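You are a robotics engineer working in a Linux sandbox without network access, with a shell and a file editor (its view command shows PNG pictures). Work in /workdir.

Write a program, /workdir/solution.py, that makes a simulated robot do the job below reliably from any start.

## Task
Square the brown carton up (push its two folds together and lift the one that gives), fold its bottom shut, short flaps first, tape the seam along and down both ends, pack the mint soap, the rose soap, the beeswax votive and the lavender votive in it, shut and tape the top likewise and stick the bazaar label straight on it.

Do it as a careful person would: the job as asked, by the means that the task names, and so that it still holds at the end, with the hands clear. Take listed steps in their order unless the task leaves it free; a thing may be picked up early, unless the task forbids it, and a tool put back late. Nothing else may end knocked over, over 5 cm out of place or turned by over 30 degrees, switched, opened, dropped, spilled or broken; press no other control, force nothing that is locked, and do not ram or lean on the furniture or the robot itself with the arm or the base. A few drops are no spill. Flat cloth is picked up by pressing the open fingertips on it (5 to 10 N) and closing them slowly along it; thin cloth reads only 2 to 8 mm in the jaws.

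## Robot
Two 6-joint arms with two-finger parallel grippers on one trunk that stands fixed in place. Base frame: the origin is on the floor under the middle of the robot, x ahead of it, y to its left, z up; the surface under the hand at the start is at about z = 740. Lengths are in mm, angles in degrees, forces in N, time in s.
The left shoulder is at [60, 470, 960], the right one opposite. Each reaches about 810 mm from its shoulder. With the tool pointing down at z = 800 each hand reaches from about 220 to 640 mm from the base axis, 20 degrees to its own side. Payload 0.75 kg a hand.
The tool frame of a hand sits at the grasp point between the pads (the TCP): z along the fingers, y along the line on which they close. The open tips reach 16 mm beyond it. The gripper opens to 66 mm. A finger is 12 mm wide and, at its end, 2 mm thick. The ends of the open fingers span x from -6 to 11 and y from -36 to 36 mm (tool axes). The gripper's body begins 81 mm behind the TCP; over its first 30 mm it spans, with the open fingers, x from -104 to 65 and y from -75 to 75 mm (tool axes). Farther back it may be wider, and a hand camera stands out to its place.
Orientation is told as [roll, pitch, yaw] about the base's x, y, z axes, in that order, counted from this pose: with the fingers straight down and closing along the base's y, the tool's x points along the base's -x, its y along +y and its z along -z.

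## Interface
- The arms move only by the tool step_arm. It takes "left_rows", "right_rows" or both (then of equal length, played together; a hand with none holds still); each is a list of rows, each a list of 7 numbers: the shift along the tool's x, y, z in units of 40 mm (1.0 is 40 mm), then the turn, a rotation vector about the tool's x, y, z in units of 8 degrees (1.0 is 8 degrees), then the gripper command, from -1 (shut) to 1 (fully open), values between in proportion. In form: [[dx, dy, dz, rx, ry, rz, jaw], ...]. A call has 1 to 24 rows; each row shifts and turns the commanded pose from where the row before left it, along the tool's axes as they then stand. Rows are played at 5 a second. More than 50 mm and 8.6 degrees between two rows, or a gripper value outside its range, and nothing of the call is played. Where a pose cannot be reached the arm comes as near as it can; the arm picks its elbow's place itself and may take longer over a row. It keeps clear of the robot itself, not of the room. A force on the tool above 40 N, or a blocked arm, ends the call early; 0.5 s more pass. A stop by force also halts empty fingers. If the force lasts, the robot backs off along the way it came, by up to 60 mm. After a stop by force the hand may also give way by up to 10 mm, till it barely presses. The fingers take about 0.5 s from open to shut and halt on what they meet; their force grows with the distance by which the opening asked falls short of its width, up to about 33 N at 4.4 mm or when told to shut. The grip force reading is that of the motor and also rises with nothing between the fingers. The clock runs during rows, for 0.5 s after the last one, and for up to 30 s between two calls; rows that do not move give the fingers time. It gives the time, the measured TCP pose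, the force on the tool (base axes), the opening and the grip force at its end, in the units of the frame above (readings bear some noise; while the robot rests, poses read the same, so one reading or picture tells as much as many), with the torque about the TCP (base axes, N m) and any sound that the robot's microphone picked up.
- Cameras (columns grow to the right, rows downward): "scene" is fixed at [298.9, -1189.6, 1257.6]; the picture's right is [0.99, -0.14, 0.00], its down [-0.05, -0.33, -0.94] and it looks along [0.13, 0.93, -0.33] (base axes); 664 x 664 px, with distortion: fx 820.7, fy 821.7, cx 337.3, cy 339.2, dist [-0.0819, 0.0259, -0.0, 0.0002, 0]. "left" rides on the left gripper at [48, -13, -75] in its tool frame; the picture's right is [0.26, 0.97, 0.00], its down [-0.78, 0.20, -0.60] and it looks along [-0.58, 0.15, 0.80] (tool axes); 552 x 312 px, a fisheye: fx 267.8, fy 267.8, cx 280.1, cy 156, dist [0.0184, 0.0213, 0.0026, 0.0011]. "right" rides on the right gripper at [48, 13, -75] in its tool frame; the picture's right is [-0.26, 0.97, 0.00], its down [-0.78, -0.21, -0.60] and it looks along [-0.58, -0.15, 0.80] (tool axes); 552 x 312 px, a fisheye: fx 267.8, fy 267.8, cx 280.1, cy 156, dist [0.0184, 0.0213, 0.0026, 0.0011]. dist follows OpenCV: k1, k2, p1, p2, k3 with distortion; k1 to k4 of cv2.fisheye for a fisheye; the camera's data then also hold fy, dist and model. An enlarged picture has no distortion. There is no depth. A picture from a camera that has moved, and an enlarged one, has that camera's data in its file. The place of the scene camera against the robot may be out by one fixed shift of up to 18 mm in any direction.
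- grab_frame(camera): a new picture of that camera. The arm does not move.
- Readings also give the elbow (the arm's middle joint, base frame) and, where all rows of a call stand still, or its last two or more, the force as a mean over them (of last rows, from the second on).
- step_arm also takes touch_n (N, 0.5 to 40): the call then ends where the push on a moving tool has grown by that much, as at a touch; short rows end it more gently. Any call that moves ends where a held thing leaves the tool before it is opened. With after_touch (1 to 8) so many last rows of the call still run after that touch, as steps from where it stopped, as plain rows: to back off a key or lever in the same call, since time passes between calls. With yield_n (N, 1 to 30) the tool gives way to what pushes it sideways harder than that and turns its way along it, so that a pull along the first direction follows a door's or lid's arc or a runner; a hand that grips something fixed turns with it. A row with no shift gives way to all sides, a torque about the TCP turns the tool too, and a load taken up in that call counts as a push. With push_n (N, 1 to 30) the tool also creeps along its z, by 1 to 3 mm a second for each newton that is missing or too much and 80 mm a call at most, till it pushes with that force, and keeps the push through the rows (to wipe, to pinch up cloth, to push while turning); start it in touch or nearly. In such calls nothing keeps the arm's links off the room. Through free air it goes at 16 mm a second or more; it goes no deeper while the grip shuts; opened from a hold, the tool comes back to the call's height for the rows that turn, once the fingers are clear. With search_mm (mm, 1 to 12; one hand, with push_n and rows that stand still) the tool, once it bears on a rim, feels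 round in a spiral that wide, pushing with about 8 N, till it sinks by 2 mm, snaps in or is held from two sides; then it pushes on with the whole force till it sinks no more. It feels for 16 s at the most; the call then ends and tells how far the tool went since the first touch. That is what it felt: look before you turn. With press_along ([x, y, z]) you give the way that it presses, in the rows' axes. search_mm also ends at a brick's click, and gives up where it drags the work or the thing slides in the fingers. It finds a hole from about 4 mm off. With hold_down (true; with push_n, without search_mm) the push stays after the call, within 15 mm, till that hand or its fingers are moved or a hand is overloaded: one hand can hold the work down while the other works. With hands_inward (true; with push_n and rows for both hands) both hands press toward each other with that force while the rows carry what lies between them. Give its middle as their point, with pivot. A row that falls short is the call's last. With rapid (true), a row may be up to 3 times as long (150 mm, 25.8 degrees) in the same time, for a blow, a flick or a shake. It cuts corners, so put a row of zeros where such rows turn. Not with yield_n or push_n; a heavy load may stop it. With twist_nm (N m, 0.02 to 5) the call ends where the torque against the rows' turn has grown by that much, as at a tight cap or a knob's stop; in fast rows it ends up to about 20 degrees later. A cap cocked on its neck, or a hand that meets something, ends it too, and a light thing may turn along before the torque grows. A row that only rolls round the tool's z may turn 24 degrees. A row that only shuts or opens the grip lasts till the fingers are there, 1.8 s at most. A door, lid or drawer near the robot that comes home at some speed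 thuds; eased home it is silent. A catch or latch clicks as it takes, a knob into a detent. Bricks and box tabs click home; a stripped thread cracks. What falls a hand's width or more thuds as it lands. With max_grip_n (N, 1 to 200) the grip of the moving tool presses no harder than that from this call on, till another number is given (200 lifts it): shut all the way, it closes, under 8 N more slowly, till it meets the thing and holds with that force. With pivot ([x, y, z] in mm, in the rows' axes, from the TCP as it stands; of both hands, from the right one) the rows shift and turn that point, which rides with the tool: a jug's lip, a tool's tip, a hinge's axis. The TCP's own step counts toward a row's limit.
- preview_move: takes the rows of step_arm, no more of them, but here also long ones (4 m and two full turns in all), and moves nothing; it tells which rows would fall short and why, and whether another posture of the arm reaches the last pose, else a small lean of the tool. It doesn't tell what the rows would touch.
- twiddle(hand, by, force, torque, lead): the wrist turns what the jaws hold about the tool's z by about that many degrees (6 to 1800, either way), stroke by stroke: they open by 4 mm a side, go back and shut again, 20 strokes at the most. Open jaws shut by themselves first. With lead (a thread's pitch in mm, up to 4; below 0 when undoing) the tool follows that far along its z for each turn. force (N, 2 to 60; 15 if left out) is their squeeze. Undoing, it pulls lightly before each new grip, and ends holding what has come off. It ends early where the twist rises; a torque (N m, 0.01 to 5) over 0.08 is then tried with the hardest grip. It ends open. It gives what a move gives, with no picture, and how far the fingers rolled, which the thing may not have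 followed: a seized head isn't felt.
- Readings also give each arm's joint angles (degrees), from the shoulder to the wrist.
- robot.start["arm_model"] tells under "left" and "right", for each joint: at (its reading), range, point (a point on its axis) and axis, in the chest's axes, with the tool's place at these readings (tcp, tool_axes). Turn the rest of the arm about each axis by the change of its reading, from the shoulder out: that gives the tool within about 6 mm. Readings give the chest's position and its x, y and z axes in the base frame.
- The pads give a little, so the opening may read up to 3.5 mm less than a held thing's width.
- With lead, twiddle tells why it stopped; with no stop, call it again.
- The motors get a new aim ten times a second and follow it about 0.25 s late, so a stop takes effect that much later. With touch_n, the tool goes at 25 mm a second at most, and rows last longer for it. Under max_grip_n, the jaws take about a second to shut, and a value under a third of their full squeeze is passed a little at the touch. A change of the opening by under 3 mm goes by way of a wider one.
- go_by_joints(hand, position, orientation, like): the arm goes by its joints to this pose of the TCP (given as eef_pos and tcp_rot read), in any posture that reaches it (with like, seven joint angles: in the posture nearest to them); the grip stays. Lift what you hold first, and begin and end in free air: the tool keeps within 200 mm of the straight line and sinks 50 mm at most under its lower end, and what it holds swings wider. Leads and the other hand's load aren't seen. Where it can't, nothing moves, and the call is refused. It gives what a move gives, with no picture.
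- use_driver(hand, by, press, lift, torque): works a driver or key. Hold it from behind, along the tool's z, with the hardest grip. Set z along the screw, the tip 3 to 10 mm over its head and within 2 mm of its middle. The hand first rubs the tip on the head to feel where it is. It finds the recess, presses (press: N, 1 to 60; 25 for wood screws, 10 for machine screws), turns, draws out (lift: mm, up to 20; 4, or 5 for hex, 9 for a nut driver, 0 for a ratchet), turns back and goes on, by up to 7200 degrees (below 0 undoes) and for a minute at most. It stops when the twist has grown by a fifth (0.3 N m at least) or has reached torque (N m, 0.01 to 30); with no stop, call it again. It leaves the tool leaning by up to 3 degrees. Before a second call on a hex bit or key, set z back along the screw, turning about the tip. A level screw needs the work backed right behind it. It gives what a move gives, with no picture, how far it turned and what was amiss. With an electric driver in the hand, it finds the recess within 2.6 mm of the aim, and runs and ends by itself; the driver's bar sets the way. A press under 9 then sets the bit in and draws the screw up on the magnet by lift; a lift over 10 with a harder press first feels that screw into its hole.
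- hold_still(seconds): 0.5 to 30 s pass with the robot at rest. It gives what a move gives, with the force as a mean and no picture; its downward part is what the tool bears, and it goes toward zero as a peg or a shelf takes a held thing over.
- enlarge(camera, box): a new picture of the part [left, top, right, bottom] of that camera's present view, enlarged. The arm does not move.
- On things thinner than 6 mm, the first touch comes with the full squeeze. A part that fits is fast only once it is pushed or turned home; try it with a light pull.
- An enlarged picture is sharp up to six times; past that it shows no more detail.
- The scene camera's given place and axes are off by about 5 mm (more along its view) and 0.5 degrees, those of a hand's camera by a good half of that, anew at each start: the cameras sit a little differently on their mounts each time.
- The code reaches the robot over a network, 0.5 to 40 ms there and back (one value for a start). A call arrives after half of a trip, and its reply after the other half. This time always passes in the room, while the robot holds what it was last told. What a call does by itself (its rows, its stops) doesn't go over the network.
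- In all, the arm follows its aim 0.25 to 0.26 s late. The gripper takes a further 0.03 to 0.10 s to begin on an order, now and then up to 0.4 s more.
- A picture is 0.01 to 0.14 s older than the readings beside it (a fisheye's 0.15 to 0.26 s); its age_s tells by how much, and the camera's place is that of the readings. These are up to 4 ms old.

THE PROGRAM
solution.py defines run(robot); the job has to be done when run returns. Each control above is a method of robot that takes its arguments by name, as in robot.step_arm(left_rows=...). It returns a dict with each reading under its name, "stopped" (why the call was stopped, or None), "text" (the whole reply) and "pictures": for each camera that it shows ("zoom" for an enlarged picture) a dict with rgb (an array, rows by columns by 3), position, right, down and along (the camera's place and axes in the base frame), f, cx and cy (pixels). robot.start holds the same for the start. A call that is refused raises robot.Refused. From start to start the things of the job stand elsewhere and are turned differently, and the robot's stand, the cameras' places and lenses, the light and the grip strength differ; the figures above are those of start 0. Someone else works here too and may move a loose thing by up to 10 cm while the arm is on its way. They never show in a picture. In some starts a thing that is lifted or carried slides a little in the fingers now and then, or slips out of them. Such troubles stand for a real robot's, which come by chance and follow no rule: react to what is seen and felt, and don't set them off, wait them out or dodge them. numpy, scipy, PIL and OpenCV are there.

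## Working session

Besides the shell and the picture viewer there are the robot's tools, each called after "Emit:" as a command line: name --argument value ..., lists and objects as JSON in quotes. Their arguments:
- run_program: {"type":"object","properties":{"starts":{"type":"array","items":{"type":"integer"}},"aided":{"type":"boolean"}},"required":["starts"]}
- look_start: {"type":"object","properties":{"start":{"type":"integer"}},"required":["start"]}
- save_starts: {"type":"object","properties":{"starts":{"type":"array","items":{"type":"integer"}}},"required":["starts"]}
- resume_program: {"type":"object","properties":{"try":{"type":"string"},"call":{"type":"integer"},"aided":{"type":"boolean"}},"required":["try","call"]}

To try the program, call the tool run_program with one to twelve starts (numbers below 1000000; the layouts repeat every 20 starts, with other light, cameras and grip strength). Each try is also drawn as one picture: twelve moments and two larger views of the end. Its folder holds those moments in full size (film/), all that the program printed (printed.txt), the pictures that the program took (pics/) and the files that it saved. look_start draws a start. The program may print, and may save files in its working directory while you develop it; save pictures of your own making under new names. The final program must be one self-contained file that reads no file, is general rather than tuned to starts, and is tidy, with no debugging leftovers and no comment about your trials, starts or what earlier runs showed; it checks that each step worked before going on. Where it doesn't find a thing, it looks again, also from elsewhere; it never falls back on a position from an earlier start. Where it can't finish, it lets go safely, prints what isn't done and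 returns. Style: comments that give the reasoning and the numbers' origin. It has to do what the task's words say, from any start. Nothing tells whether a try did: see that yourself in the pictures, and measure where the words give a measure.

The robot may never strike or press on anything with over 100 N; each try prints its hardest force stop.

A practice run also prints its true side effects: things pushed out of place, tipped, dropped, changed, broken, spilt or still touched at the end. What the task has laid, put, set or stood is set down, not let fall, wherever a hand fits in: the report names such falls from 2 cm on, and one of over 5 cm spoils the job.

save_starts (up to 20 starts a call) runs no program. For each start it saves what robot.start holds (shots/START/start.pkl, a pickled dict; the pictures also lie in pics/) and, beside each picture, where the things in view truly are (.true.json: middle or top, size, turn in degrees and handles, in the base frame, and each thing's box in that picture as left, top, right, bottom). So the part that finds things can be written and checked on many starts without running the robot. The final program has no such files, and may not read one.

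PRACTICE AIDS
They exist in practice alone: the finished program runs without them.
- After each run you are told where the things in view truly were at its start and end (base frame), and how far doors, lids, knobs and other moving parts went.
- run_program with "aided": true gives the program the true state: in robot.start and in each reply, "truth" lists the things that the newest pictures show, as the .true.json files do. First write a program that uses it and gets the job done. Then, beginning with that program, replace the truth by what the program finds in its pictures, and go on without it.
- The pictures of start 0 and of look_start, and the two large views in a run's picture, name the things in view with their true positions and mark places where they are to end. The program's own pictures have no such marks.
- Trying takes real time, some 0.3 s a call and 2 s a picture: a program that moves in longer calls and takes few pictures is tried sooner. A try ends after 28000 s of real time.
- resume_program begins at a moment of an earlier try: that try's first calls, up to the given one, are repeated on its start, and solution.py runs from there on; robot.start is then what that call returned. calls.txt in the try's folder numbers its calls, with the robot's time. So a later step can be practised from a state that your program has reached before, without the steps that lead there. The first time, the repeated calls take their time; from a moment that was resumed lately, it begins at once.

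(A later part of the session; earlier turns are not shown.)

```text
truly, at the start (base frame, mm): brown carton middle [439.0, -146.0, 742.0], turned -93.0 degrees; mint soap middle [297.0, 37.0, 753.0], turned 89.0 degrees; brown carton inside top [395.0, -144.0, 818.0], turned -93.0 degrees; rose soap middle [410.0, 147.0, 753.0], turned 34.0 degrees; beeswax votive middle [550.0, 10.0, 758.0], turned 175.0 degrees; lavender votive middle [460.0, 52.0, 758.0], turned 46.0 degrees; bazaar label middle [567.0, 125.0, 815.0], turned -90.0 degrees; brown carton back bottom flap middle [343.0, -291.0, 751.0], turned to 0.0 degrees (shut 90.0, open 0.0); brown carton back wall middle [431.0, -296.0, 751.0], turned to 178.0 degrees (shut 90.0, open 0.0); brown carton front bottom flap middle [351.0, -142.0, 742.0], turned to 0.0 degrees (shut 90.0, open 0.0); brown carton left bottom flap middle [356.0, -107.0, 748.0], turned to 0.0 degrees (shut 90.0, open 0.0); brown carton left wall middle [441.0, -111.0, 748.0], turned to 2.0 degrees (shut 90.0, open 0.0); brown carton right bottom flap middle [345.0, -326.0, 744.0], turned to -0.0 degrees (shut 90.0, open 0.0); brown carton right wall middle [429.0, -331.0, 744.0], turned to 2.0 degrees (shut 90.0, open 0.0); brown carton back top flap middle [520.0, -301.0, 751.0], turned to 0.0 degrees (shut 90.0, open 0.0); brown carton front top flap middle [528.0, -151.0, 742.0], turned to 0.0 degrees (shut 90.0, open 0.0)
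truly, at the end (base frame, mm): brown carton middle [451.0, -148.0, 792.0], turned -49.0 degrees; bazaar label middle [414.0, -182.0, 845.0], turned -139.0 degrees; brown carton back top flap middle [367.0, -228.0, 843.0], turned to 90.1 degrees (shut 90.0, open 0.0); brown carton right top flap middle [442.0, -257.0, 839.0], turned to 90.2 degrees (shut 90.0, open 0.0); brown carton back wall middle [339.0, -253.0, 792.0], turned to 92.5 degrees (shut 90.0, open 0.0); brown carton right wall middle [468.0, -285.0, 792.0], turned to 87.5 degrees (shut 90.0, open 0.0); brown carton front top flap middle [422.0, -173.0, 843.0], turned to 90.3 degrees (shut 90.0, open 0.0); brown carton left top flap middle [348.0, -144.0, 838.0], turned to 92.1 degrees (shut 90.0, open 0.0); brown carton back bottom flap middle [367.0, -228.0, 742.0], turned to 90.0 degrees (shut 90.0, open 0.0); red tape gun middle [573.0, -487.0, 769.0], turned 21.0 degrees; brown carton left wall middle [322.0, -116.0, 792.0], turned to 87.5 degrees (shut 90.0, open 0.0); label feeder middle [593.0, 125.0, 777.0], turned -90.0 degrees
truly, parts that move: brown carton back bottom flap turns from 90 (shut) to 0 (open) degrees: 0 at the start, -2.3 to 90.3 on the way, 90 at the end; brown carton back wall turns from 90 (shut) to 0 (open) degrees: 178 at the start, 63.5 to 178 on the way, 92.5 at the end; brown carton front bottom flap turns from 90 (shut) to 0 (open) degrees: 0 at the start, -1.5 to 90.3 on the way, 90 at the end; brown carton left bottom flap turns from 90 (shut) to 0 (open) degrees: 0 at the start, 0 to 164.9 on the way, 89.7 at the end; brown carton left wall turns from 90 (shut) to 0 (open) degrees: 2 at the start, 2 to 116.5 on the way, 87.5 at the end; brown carton right bottom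 flap turns from 90 (shut) to 0 (open) degrees: -0 at the start, -0 to 162.8 on the way, 89.7 at the end; brown carton right wall turns from 90 (shut) to 0 (open) degrees: 2 at the start, 2 to 116.5 on the way, 87.5 at the end; brown carton back top flap turns from 90 (shut) to 0 (open) degrees: 0 at the start, -47.7 to 90.4 on the way, 90.1 at the end
The carton is packed, taped and labelled.

start 151: the program ran to its end; ended at 1741 s after 931 calls; force stops 0; side effects: none; picture: runs/108_start151/film.png
truly, at the start (base frame, mm): brown carton middle [458.0, -155.0, 742.0], turned -62.0 degrees; mint soap middle [301.0, -13.0, 753.0], turned 81.0 degrees; brown carton inside top [419.0, -176.0, 818.0], turned -62.0 degrees; rose soap middle [318.0, 83.0, 753.0], turned -128.0 degrees; beeswax votive middle [417.0, 96.0, 758.0], turned 5.0 degrees; lavender votive middle [491.0, 15.0, 758.0], turned -50.0 degrees; bazaar label middle [543.0, 151.0, 815.0], turned -96.0 degrees; brown carton left bottom flap middle [367.0, -164.0, 748.0], turned to 0.0 degrees (shut 90.0, open 0.0); brown carton front bottom flap middle [380.0, -197.0, 742.0], turned to 0.0 degrees (shut 90.0, open 0.0); brown carton left wall middle [442.0, -124.0, 748.0], turned to 2.0 degrees (shut 90.0, open 0.0); brown carton back bottom flap middle [449.0, -329.0, 751.0], turned to 0.0 degrees (shut 90.0, open 0.0); brown carton back wall middle [528.0, -288.0, 751.0], turned to 178.0 degrees (shut 90.0, open 0.0); brown carton left top flap middle [517.0, -85.0, 748.0], turned to 0.0 degrees (shut 90.0, open 0.0); label feeder middle [569.0, 148.0, 777.0], turned -96.0 degrees; brown carton front top flap middle [537.0, -114.0, 742.0], turned to 0.0 degrees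 (shut 90.0, open 0.0); brown carton right bottom flap middle [469.0, -359.0, 744.0], turned to -0.0 degrees (shut 90.0, open 0.0)
truly, at the end (base frame, mm): brown carton middle [463.0, -144.0, 792.0], turned -49.0 degrees; bazaar label middle [428.0, -177.0, 845.0], turned -139.0 degrees; brown carton back top flap middle [379.0, -224.0, 843.0], turned to 90.2 degrees (shut 90.0, open 0.0); brown carton right top flap middle [453.0, -254.0, 839.0], turned to 90.5 degrees (shut 90.0, open 0.0); brown carton back wall middle [350.0, -249.0, 792.0], turned to 92.4 degrees (shut 90.0, open 0.0); brown carton right wall middle [479.0, -282.0, 792.0], turned to 87.6 degrees (shut 90.0, open 0.0); brown carton front top flap middle [434.0, -169.0, 843.0], turned to 90.3 degrees (shut 90.0, open 0.0); brown carton left top flap middle [360.0, -140.0, 839.0], turned to 90.0 degrees (shut 90.0, open 0.0); brown carton back bottom flap middle [379.0, -224.0, 742.0], turned to 90.0 degrees (shut 90.0, open 0.0); red tape gun middle [547.0, -514.0, 769.0], turned 12.0 degrees; label feeder middle [569.0, 148.0, 777.0], turned -96.0 degrees; brown carton left wall middle [334.0, -112.0, 792.0], turned to 87.6 degrees (shut 90.0, open 0.0)
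truly, parts that move: brown carton left bottom flap turns from 90 (shut) to 0 (open) degrees: 0 at the start, 0 to 169.4 on the way, 89.7 at the end; brown carton front bottom flap turns from 90 (shut) to 0 (open) degrees: 0 at the start, -1.5 to 90.3 on the way, 90 at the end; brown carton left wall turns from 90 (shut) to 0 (open) degrees: 2 at the start, 2 to 117.7 on the way, 87.6 at the end; brown carton back bottom flap turns from 90 (shut) to 0 (open) degrees: 0 at the start, -3.8 to 90.3 on the way, 90 at the end; brown carton back wall turns from 90 (shut) to 0 (open) degrees: 178 at the start, 62.3 to 178 on the way, 92.4 at the end; brown carton left top flap turns from 90 (shut) to 0 (open) degrees: 0 at the start, 0 to 167.1 on the way, 90 at the end; brown carton front top flap turns from 90 (shut) to 0 (open) degrees: 0 at the start, -32.9 to 90.4 on the way, 90.3 at the end; brown carton right bottom flap turns from 90 (shut) to 0 (open) degrees: -0 at the start, -0 to 163.4 on the way, 89.7 at the end
The carton is packed, taped and labelled.

start 152: the program ran to its end; ended at 1785 s after 934 calls; force stops 0; side effects: none; picture: runs/108_start152/film.png
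truly, at the start (base frame, mm): brown carton middle [460.0, -100.0, 742.0], turned -90.0 degrees; mint soap middle [523.0, 79.0, 753.0], turned 117.0 degrees; brown carton inside top [415.0, -100.0, 818.0], turned -90.0 degrees; rose soap middle [494.0, 236.0, 753.0], turned -41.0 degrees; beeswax votive middle [345.0, 150.0, 758.0], turned 126.0 degrees; lavender votive middle [619.0, 51.0, 758.0], turned 103.0 degrees; bazaar label middle [625.0, 170.0, 815.0], turned -90.0 degrees; brown carton left bottom flap middle [375.0, -65.0, 748.0], turned to 0.0 degrees (shut 90.0, open 0.0); brown carton front bottom flap middle [371.0, -100.0, 742.0], turned to 0.0 degrees (shut 90.0, open 0.0); brown carton left wall middle [460.0, -65.0, 748.0], turned to 2.0 degrees (shut 90.0, open 0.0); brown carton back bottom flap middle [371.0, -250.0, 751.0], turned to 0.0 degrees (shut 90.0, open 0.0); brown carton right bottom flap middle [375.0, -285.0, 744.0], turned to -0.0 degrees (shut 90.0, open 0.0); brown carton back wall middle [460.0, -250.0, 751.0], turned to 178.0 degrees (shut 90.0, open 0.0); brown carton left top flap middle [545.0, -65.0, 748.0], turned to 0.0 degrees (shut 90.0, open 0.0); brown carton right wall middle [460.0, -285.0, 744.0], turned to 2.0 degrees (shut 90.0, open 0.0); brown carton front top flap middle [549.0, -100.0, 742.0], turned to 0.0 degrees (shut 90.0, open 0.0)
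truly, at the end (base frame, mm): brown carton middle [473.0, -149.0, 792.0], turned -47.0 degrees; bazaar label middle [438.0, -183.0, 845.0], turned -137.0 degrees; brown carton back top flap middle [392.0, -232.0, 843.0], turned to 90.2 degrees (shut 90.0, open 0.0); brown carton right top flap middle [467.0, -258.0, 839.0], turned to 90.2 degrees (shut 90.0, open 0.0); brown carton back wall middle [364.0, -258.0, 792.0], turned to 92.6 degrees (shut 90.0, open 0.0); brown carton right wall middle [494.0, -285.0, 792.0], turned to 87.4 degrees (shut 90.0, open 0.0); red tape gun middle [511.0, -500.0, 769.0], turned 10.0 degrees; brown carton front top flap middle [445.0, -175.0, 843.0], turned to 90.3 degrees (shut 90.0, open 0.0); brown carton back bottom flap middle [392.0, -232.0, 742.0], turned to 90.0 degrees (shut 90.0, open 0.0); brown carton left wall middle [342.0, -121.0, 792.0], turned to 87.4 degrees (shut 90.0, open 0.0)
truly, parts that move: brown carton left bottom flap turns from 90 (shut) to 0 (open) degrees: 0 at the start, 0 to 167.6 on the way, 89.7 at the end; brown carton front bottom flap turns from 90 (shut) to 0 (open) degrees: 0 at the start, -1.6 to 90.4 on the way, 90 at the end; brown carton left wall turns from 90 (shut) to 0 (open) degrees: 2 at the start, 2 to 116.6 on the way, 87.4 at the end; brown carton back bottom flap turns from 90 (shut) to 0 (open) degrees: 0 at the start, -2.1 to 90.3 on the way, 90 at the end; brown carton right bottom flap turns from 90 (shut) to 0 (open) degrees: -0 at the start, -0 to 165.3 on the way, 89.7 at the end; brown carton back wall turns from 90 (shut) to 0 (open) degrees: 178 at the start, 63.4 to 178 on the way, 92.6 at the end; brown carton left top flap turns from 90 (shut) to 0 (open) degrees: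 0 at the start, 0 to 168.4 on the way, 91.3 at the end; brown carton right wall turns from 90 (shut) to 0 (open) degrees: 2 at the start, 2 to 116.6 on the way, 87.4 at the end
The carton is packed, taped and labelled.

start 153: the program ran to its end; ended at 1922 s after 1049 calls; force stops 0; side effects: none; picture: runs/108_start153/film.png
truly, at the start (base frame, mm): brown carton middle [460.0, -50.0, 742.0], turned -90.0 degrees; mint soap middle [413.0, 246.0, 753.0], turned -174.0 degrees; brown carton inside top [415.0, -50.0, 818.0], turned -90.0 degrees; rose soap middle [516.0, 263.0, 753.0], turned -86.0 degrees; beeswax votive middle [401.0, 97.0, 758.0], turned 82.0 degrees; lavender votive middle [643.0, 102.0, 758.0], turned 173.0 degrees; bazaar label middle [625.0, 220.0, 815.0], turned -90.0 degrees; brown carton back bottom flap middle [371.0, -200.0, 751.0], turned to 0.0 degrees (shut 90.0, open 0.0); brown carton front bottom flap middle [371.0, -50.0, 742.0], turned to 0.0 degrees (shut 90.0, open 0.0); brown carton left bottom flap middle [375.0, -15.0, 748.0], turned to 0.0 degrees (shut 90.0, open 0.0); brown carton right bottom flap middle [375.0, -235.0, 744.0], turned to -0.0 degrees (shut 90.0, open 0.0); brown carton back wall middle [460.0, -200.0, 751.0], turned to 178.0 degrees (shut 90.0, open 0.0); brown carton left wall middle [460.0, -15.0, 748.0], turned to 2.0 degrees (shut 90.0, open 0.0); label feeder middle [651.0, 220.0, 777.0], turned -90.0 degrees; brown carton right wall middle [460.0, -235.0, 744.0], turned to 2.0 degrees (shut 90.0, open 0.0); brown carton back top flap middle [549.0, -200.0, 751.0], turned to 0.0 degrees (shut 90.0, open 0.0)
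truly, at the end (base frame, mm): brown carton middle [454.0, -136.0, 792.0], turned -47.0 degrees; bazaar label middle [418.0, -172.0, 845.0], turned -137.0 degrees; brown carton back top flap middle [375.0, -220.0, 843.0], turned to 90.1 degrees (shut 90.0, open 0.0); brown carton right top flap middle [450.0, -245.0, 839.0], turned to 90.0 degrees (shut 90.0, open 0.0); brown carton back wall middle [347.0, -246.0, 792.0], turned to 92.6 degrees (shut 90.0, open 0.0); brown carton right wall middle [478.0, -272.0, 792.0], turned to 87.4 degrees (shut 90.0, open 0.0); red tape gun middle [514.0, -450.0, 769.0], turned 11.0 degrees; brown carton front top flap middle [427.0, -162.0, 843.0], turned to 90.3 degrees (shut 90.0, open 0.0); brown carton left wall middle [324.0, -109.0, 792.0], turned to 87.4 degrees (shut 90.0, open 0.0); brown carton front bottom flap middle [427.0, -162.0, 742.0], turned to 90.0 degrees (shut 90.0, open 0.0); brown carton left bottom flap middle [351.0, -136.0, 745.0], turned to 89.7 degrees (shut 90.0, open 0.0)
truly, parts that move: brown carton back bottom flap turns from 90 (shut) to 0 (open) degrees: 0 at the start, -3.4 to 90.4 on the way, 90 at the end; brown carton front bottom flap turns from 90 (shut) to 0 (open) degrees: 0 at the start, -1.5 to 90.4 on the way, 90 at the end; brown carton left bottom flap turns from 90 (shut) to 0 (open) degrees: 0 at the start, 0 to 162.5 on the way, 89.7 at the end; brown carton right bottom flap turns from 90 (shut) to 0 (open) degrees: -0 at the start, -0 to 168 on the way, 89.7 at the end; brown carton back wall turns from 90 (shut) to 0 (open) degrees: 178 at the start, 60.5 to 178 on the way, 92.6 at the end; brown carton left wall turns from 90 (shut) to 0 (open) degrees: 2 at the start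, 2 to 119.5 on the way, 87.4 at the end; brown carton right wall turns from 90 (shut) to 0 (open) degrees: 2 at the start, 2 to 119.5 on the way, 87.4 at the end; brown carton back top flap turns from 90 (shut) to 0 (open) degrees: 0 at the start, -50.7 to 90.4 on the way, 90.1 at the end
The carton is packed, taped and labelled.

start 154: the program ran to its end; ended at 2324 s after 1103 calls; force stops 0; side effects: none; picture: runs/108_start154/film.png
truly, at the start (base frame, mm): brown carton middle [486.0, -129.0, 742.0], turned -82.0 degrees; mint soap middle [468.0, 55.0, 753.0], turned 26.0 degrees; brown carton inside top [442.0, -135.0, 818.0], turned -82.0 degrees; rose soap middle [546.0, 148.0, 753.0], turned 175.0 degrees; beeswax votive middle [348.0, 116.0, 758.0], turned 92.0 degrees; lavender votive middle [439.0, 173.0, 758.0], turned 180.0 degrees; bazaar label middle [642.0, 61.0, 815.0], turned -65.0 degrees; brown carton front bottom flap middle [398.0, -141.0, 742.0], turned to 0.0 degrees (shut 90.0, open 0.0); brown carton left bottom flap middle [397.0, -106.0, 748.0], turned to 0.0 degrees (shut 90.0, open 0.0); brown carton back bottom flap middle [420.0, -290.0, 751.0], turned to 0.0 degrees (shut 90.0, open 0.0); brown carton left wall middle [481.0, -94.0, 748.0], turned to 2.0 degrees (shut 90.0, open 0.0); brown carton right bottom flap middle [429.0, -324.0, 744.0], turned to -0.0 degrees (shut 90.0, open 0.0); brown carton back wall middle [508.0, -277.0, 751.0], turned to 178.0 degrees (shut 90.0, open 0.0); brown carton right wall middle [513.0, -312.0, 744.0], turned to 2.0 degrees (shut 90.0, open 0.0); brown carton left top flap middle [565.0, -82.0, 748.0], turned to 0.0 degrees (shut 90.0, open 0.0); brown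 carton front top flap middle [574.0, -116.0, 742.0], turned to 0.0 degrees (shut 90.0, open 0.0)
truly, at the end (base frame, mm): brown carton middle [451.0, -133.0, 792.0], turned -46.0 degrees; bazaar label middle [642.0, 61.0, 815.0], turned -65.0 degrees; brown carton back top flap middle [366.0, -222.0, 866.0], turned to 53.3 degrees (shut 90.0, open 0.0); brown carton right top flap middle [448.0, -243.0, 840.0], turned to 88.8 degrees (shut 90.0, open 0.0); brown carton back wall middle [344.0, -244.0, 792.0], turned to 92.5 degrees (shut 90.0, open 0.0); red tape gun middle [505.0, -531.0, 786.0], turned 34.0 degrees; brown carton right wall middle [475.0, -269.0, 792.0], turned to 87.5 degrees (shut 90.0, open 0.0); brown carton front top flap middle [429.0, -154.0, 866.0], turned to 53.3 degrees (shut 90.0, open 0.0); brown carton left top flap middle [348.0, -134.0, 840.0], turned to 88.8 degrees (shut 90.0, open 0.0); brown carton back bottom flap middle [372.0, -217.0, 742.0], turned to 90.0 degrees (shut 90.0, open 0.0); brown carton left wall middle [320.0, -108.0, 792.0], turned to 87.5 degrees (shut 90.0, open 0.0)
truly, parts that move: brown carton front bottom flap turns from 90 (shut) to 0 (open) degrees: 0 at the start, -1.5 to 90.3 on the way, 90 at the end; brown carton left bottom flap turns from 90 (shut) to 0 (open) degrees: 0 at the start, 0 to 163.8 on the way, 89.7 at the end; brown carton back bottom flap turns from 90 (shut) to 0 (open) degrees: 0 at the start, -2.1 to 90.3 on the way, 90 at the end; brown carton left wall turns from 90 (shut) to 0 (open) degrees: 2 at the start, 2 to 118.4 on the way, 87.5 at the end; brown carton right bottom flap turns from 90 (shut) to 0 (open) degrees: -0 at the start, -0 to 168.4 on the way, 89.7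 at the end; brown carton back wall turns from 90 (shut) to 0 (open) degrees: 178 at the start, 61.6 to 178 on the way, 92.5 at the end; brown carton right wall turns from 90 (shut) to 0 (open) degrees: 2 at the start, 2 to 118.4 on the way, 87.5 at the end; brown carton left top flap turns from 90 (shut) to 0 (open) degrees: 0 at the start, 0 to 164.4 on the way, 88.8 at the end
Stopped, because the tape gun is not to be seen. Not done: shut and tape the top; lay the label on; press the label down; tidy up.

start 155: the program ran to its end; ended at 642 s after 335 calls; force stops 0; side effects: none; picture: runs/108_start155/film.png
truly, at the start (base frame, mm): brown carton middle [402.0, -270.0, 742.0], turned -34.0 degrees; mint soap middle [321.0, -82.0, 753.0], turned -178.0 degrees; brown carton inside top [377.0, -307.0, 818.0], turned -34.0 degrees; rose soap middle [332.0, 4.0, 753.0], turned -114.0 degrees; beeswax votive middle [333.0, 92.0, 758.0], turned 117.0 degrees; lavender votive middle [470.0, 17.0, 758.0], turned 130.0 degrees; bazaar label middle [600.0, -71.0, 815.0], turned -99.0 degrees; brown carton left top flap middle [421.0, -180.0, 748.0], turned to 0.0 degrees (shut 90.0, open 0.0); brown carton left bottom flap middle [326.0, -321.0, 748.0], turned to 0.0 degrees (shut 90.0, open 0.0); brown carton left wall middle [373.0, -250.0, 748.0], turned to 2.0 degrees (shut 90.0, open 0.0); brown carton front bottom flap middle [353.0, -344.0, 742.0], turned to 0.0 degrees (shut 90.0, open 0.0); brown carton front top flap middle [452.0, -196.0, 742.0], turned to 0.0 degrees (shut 90.0, open 0.0); label feeder middle [626.0, -75.0, 777.0], turned -99.0 degrees; brown carton back bottom flap middle [477.0, -427.0, 751.0], turned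 to 0.0 degrees (shut 90.0, open 0.0); brown carton back wall middle [527.0, -354.0, 751.0], turned to 178.0 degrees (shut 90.0, open 0.0); brown carton back top flap middle [576.0, -280.0, 751.0], turned to 0.0 degrees (shut 90.0, open 0.0)
truly, at the end (base frame, mm): brown carton middle [324.0, -165.0, 866.0], turned -41.0 degrees; mint soap middle [407.0, 83.0, 753.0], turned 151.0 degrees; brown carton inside top [374.0, -107.0, 911.0], turned -41.0 degrees; rose soap middle [269.0, 26.0, 753.0], turned 124.0 degrees; beeswax votive middle [333.0, 92.0, 758.0], turned 117.0 degrees; lavender votive middle [475.0, 16.0, 758.0], turned 110.0 degrees; bazaar label middle [600.0, -71.0, 815.0], turned -99.0 degrees; brown carton front bottom flap middle [324.0, -165.0, 955.0], turned to 1.2 degrees (shut 90.0, open 0.0); brown carton right bottom flap middle [476.0, -204.0, 951.0], turned to -1.4 degrees (shut 90.0, open 0.0); brown carton left bottom flap middle [307.0, -56.0, 951.0], turned to -0.4 degrees (shut 90.0, open 0.0); brown carton right wall middle [476.0, -203.0, 866.0], turned to 67.8 degrees (shut 90.0, open 0.0); brown carton left wall middle [307.0, -56.0, 866.0], turned to 67.8 degrees (shut 90.0, open 0.0); brown carton back bottom flap middle [468.0, -83.0, 953.0], turned to -21.4 degrees (shut 90.0, open 0.0); brown carton front top flap middle [323.0, -165.0, 778.0], turned to -0.4 degrees (shut 90.0, open 0.0); red tape gun middle [539.0, -577.0, 769.0], turned 6.0 degrees; brown carton right top flap middle [476.0, -204.0, 782.0], turned to -0.9 degrees (shut 90.0, open 0.0)
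truly, parts that move: brown carton left top flap turns from 90 (shut) to 0 (open) degrees: 0 at the start, 0 to 10.8 on the way, 6.9 at the end; brown carton left bottom flap turns from 90 (shut) to 0 (open) degrees: 0 at the start, -7.2 to 1.6 on the way, -0.4 at the end; brown carton left wall turns from 90 (shut) to 0 (open) degrees: 2 at the start, 2 to 118.4 on the way, 67.8 at the end; brown carton front bottom flap turns from 90 (shut) to 0 (open) degrees: 0 at the start, -3.6 to 3.3 on the way, 1.2 at the end; brown carton front top flap turns from 90 (shut) to 0 (open) degrees: 0 at the start, -3.4 to 1.1 on the way, -0.4 at the end; brown carton back bottom flap turns from 90 (shut) to 0 (open) degrees: 0 at the start, -46.1 to 0 on the way, -21.4 at the end; brown carton back wall turns from 90 (shut) to 0 (open) degrees: 178 at the start, 61.6 to 178 on the way, 112.2 at the end; brown carton back top flap turns from 90 (shut) to 0 (open) degrees: 0 at the start, -9 to 0.6 on the way, 0.6 at the end
Stopped, because the carton is not seen lying. Not done: stand it on end; fold the bottom's short flaps; shut and tape the bottom; turn the carton over; spread the top's long flaps; pack the mint soap; pack the rose soap; pack the beeswax votive; pack the lavender votive; fold the top's short flaps; shut and tape the top; lay the label on; press the label down; tidy up.
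```

```bash
cd /workdir; for d in runs/108_*; do echo $d $(cat $d/printed.txt); done
```

```text
runs/108_start144 The carton is packed, taped and labelled.
runs/108_start145 The carton is packed, taped and labelled.
runs/108_start146 The carton is packed, taped and labelled.
runs/108_start147 The carton is packed, taped and labelled.
runs/108_start148 The carton is packed, taped and labelled.
runs/108_start149 The carton is packed, taped and labelled.
runs/108_start150 The carton is packed, taped and labelled.
runs/108_start151 The carton is packed, taped and labelled.
runs/108_start152 The carton is packed, taped and labelled.
runs/108_start153 The carton is packed, taped and labelled.
runs/108_start154 Stopped, because the tape gun is not to be seen. Not done: shut and tape the top; lay the label on; press the label down; tidy up.
runs/108_start155 Stopped, because the carton is not seen lying. Not done: stand it on end; fold the bottom's short flaps; shut and tape the bottom; turn the carton over; spread the top's long flaps; pack the mint soap; pack the rose soap; pack the beeswax votive; pack the lavender votive; fold the top's short flaps; shut and tape the top; lay the label on; press the label down; tidy up.
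```

View /workdir/runs/108_start155/film.png

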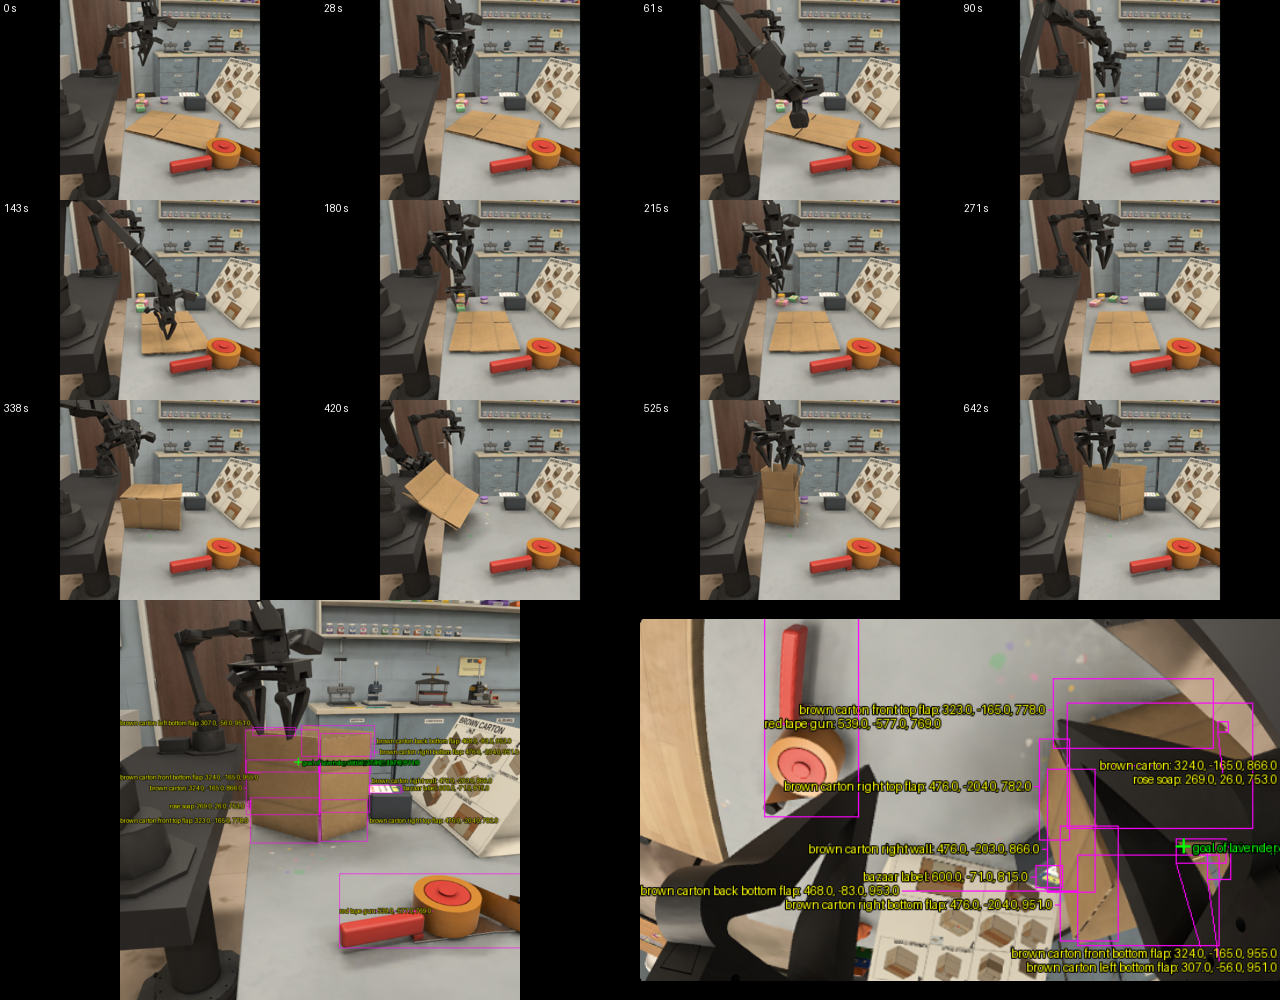

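View /workdir/runs/108_start154/film.png

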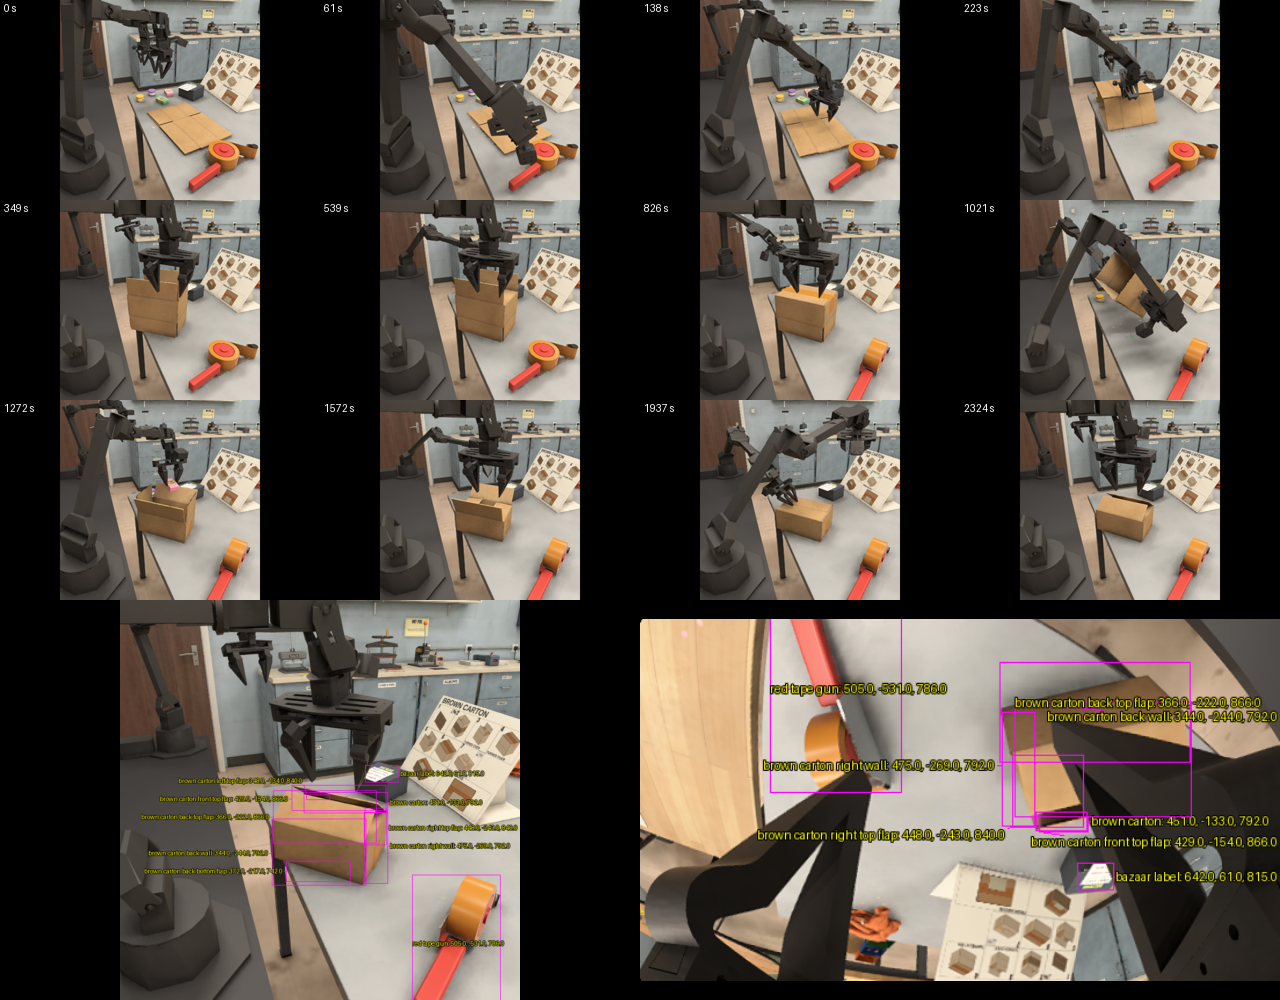

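```bash
cd /workdir; sed -n '/def square(/,$p' fin/08open.py; python3 - <<'E'
import glob,cv2,numpy as np
ims=[]
for s in range(144,154):
    im=cv2.imread(sorted(glob.glob(f'runs/108_start{s}/film/*.png'))[-1])[100:,170:470].copy()
    cv2.putText(im,str(s),(5,25),0,0.8,(0,0,255),2); ims.append(im)
for f in sorted(glob.glob('runs/108_start146/film/*.png'))[6:11]:
    im=cv2.resize(cv2.imread(f)[:,120:520],(300,300)); cv2.putText(im,'146 '+f[-9:-4],(5,25),0,0.7,(0,0,255),2); ims.append(im)
cv2.imwrite('/tmp/end108.png',np.vstack([np.hstack(ims[i:i+5]) for i in (0,5,10)]))
E
```

```text
    def square(self):
        """Opens the flat carton till it stays nearly square by itself."""
        for _ in range(6):
            if self.carton is None:
                plans, skew = self.lay_ready(), 2.0
            else:
                self.park("left")
                place, skew = self.see_lying(80, 45, 15, 3), self.carton.skew
                if skew > 72:
                    return
                self.note("flat carton", place)
                plans = self.squaring_plans(place, -30)
                if plans is None:
                    break
                self.park("right")
                for plan in plans:
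                    rise = Z * WIDE * sind(skew) * (plan.hand == "right")
                    self.go(plan.hand, plan.way[0]._replace(p=plan.way[0].p + rise), plan.qs[0])
            place = self.places["flat carton"]
            self.forget("flat carton")
            self.note_carton(Carton.lying(*(place - heading(place[2]) * (LONG + WIDE) / 2)[:2], place[2], 80))
            self.push_open(*plans, heading(place[2]), skew)
        raise Trouble("the carton does not stay square")

    def stand_up(self):
        """Stands the squared tube on the spot, bottom flaps up."""
        for _ in range(3):
            lying = self.carton
            if lying.stands:
                return
            way = self.begin(self.standing_plan(lying), "pinch the carton's flap")
            self.move("right", Row(jaw=60), *way[1:3], speed=100)
            self.move("right", Row(jaw=SHUT), STAY, STAY, max_grip_n=200)
            self.move("right", *way[3:7], speed=100)
            self.move("right", way[7], speed=40)
            self.move("right", Row(jaw=45), STAY, way[8])
            self.note_carton(Carton.standing(*self.spot[:2], SEAM, lying.skew, *[0] * 8))
            try:
                self.see_carton()
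            except Trouble:
                self.note_carton(lying)
                self.see_lying(lying.skew)
        raise Trouble("the carton could not be stood up")
```

View /tmp/end108.png

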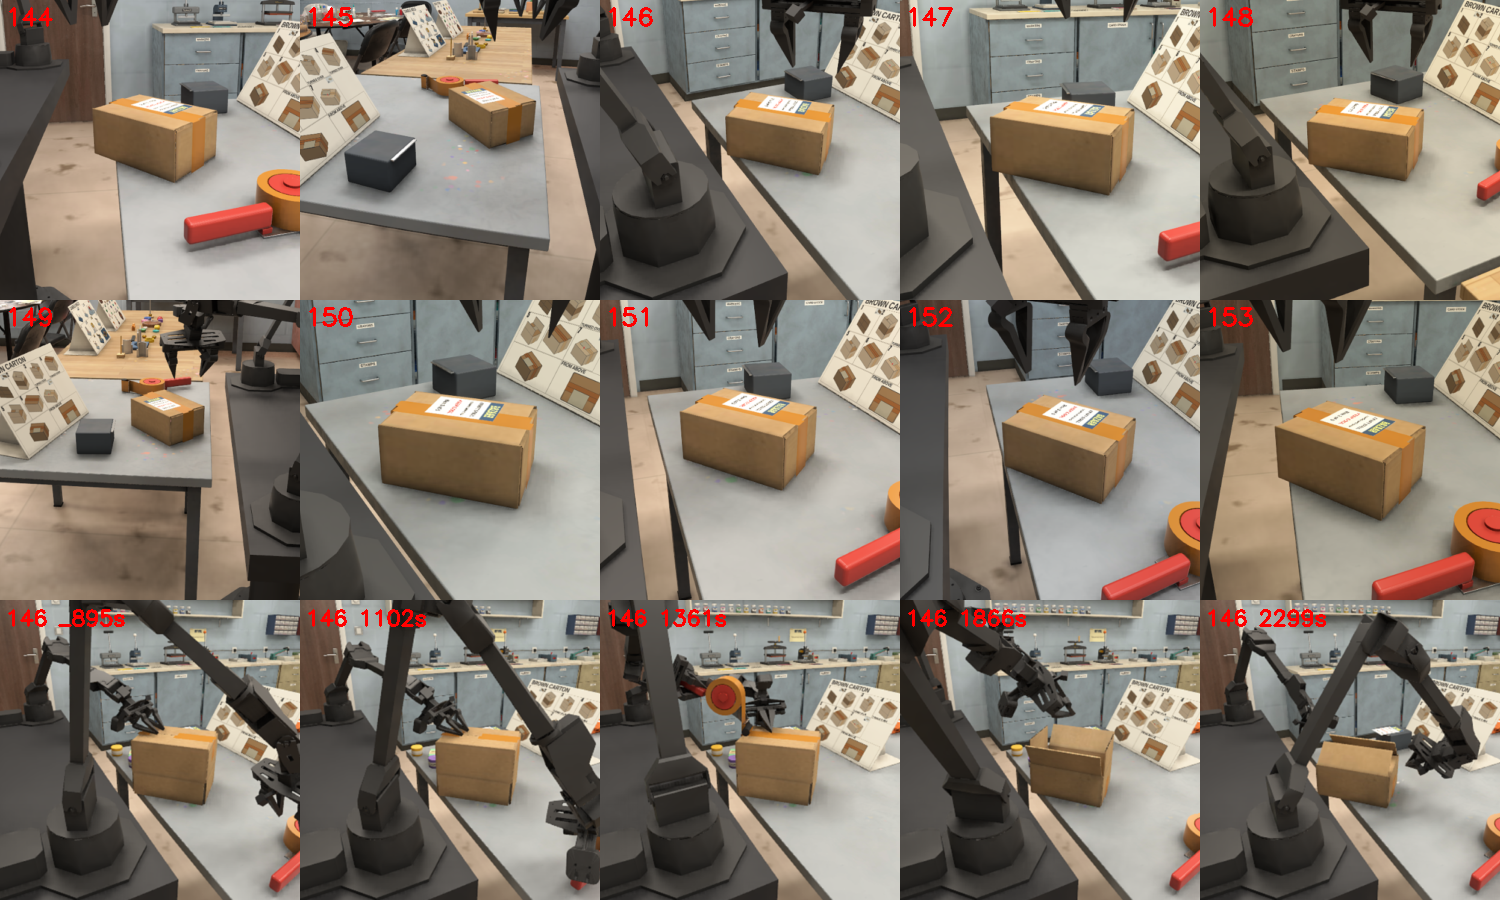

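```bash
cd /workdir; cmp solution.py runs/108_start155/solution.py && python3 -m py_compile solution.py && echo "solution.py is the file of run 108"
```

```text
solution.py is the file of run 108
```

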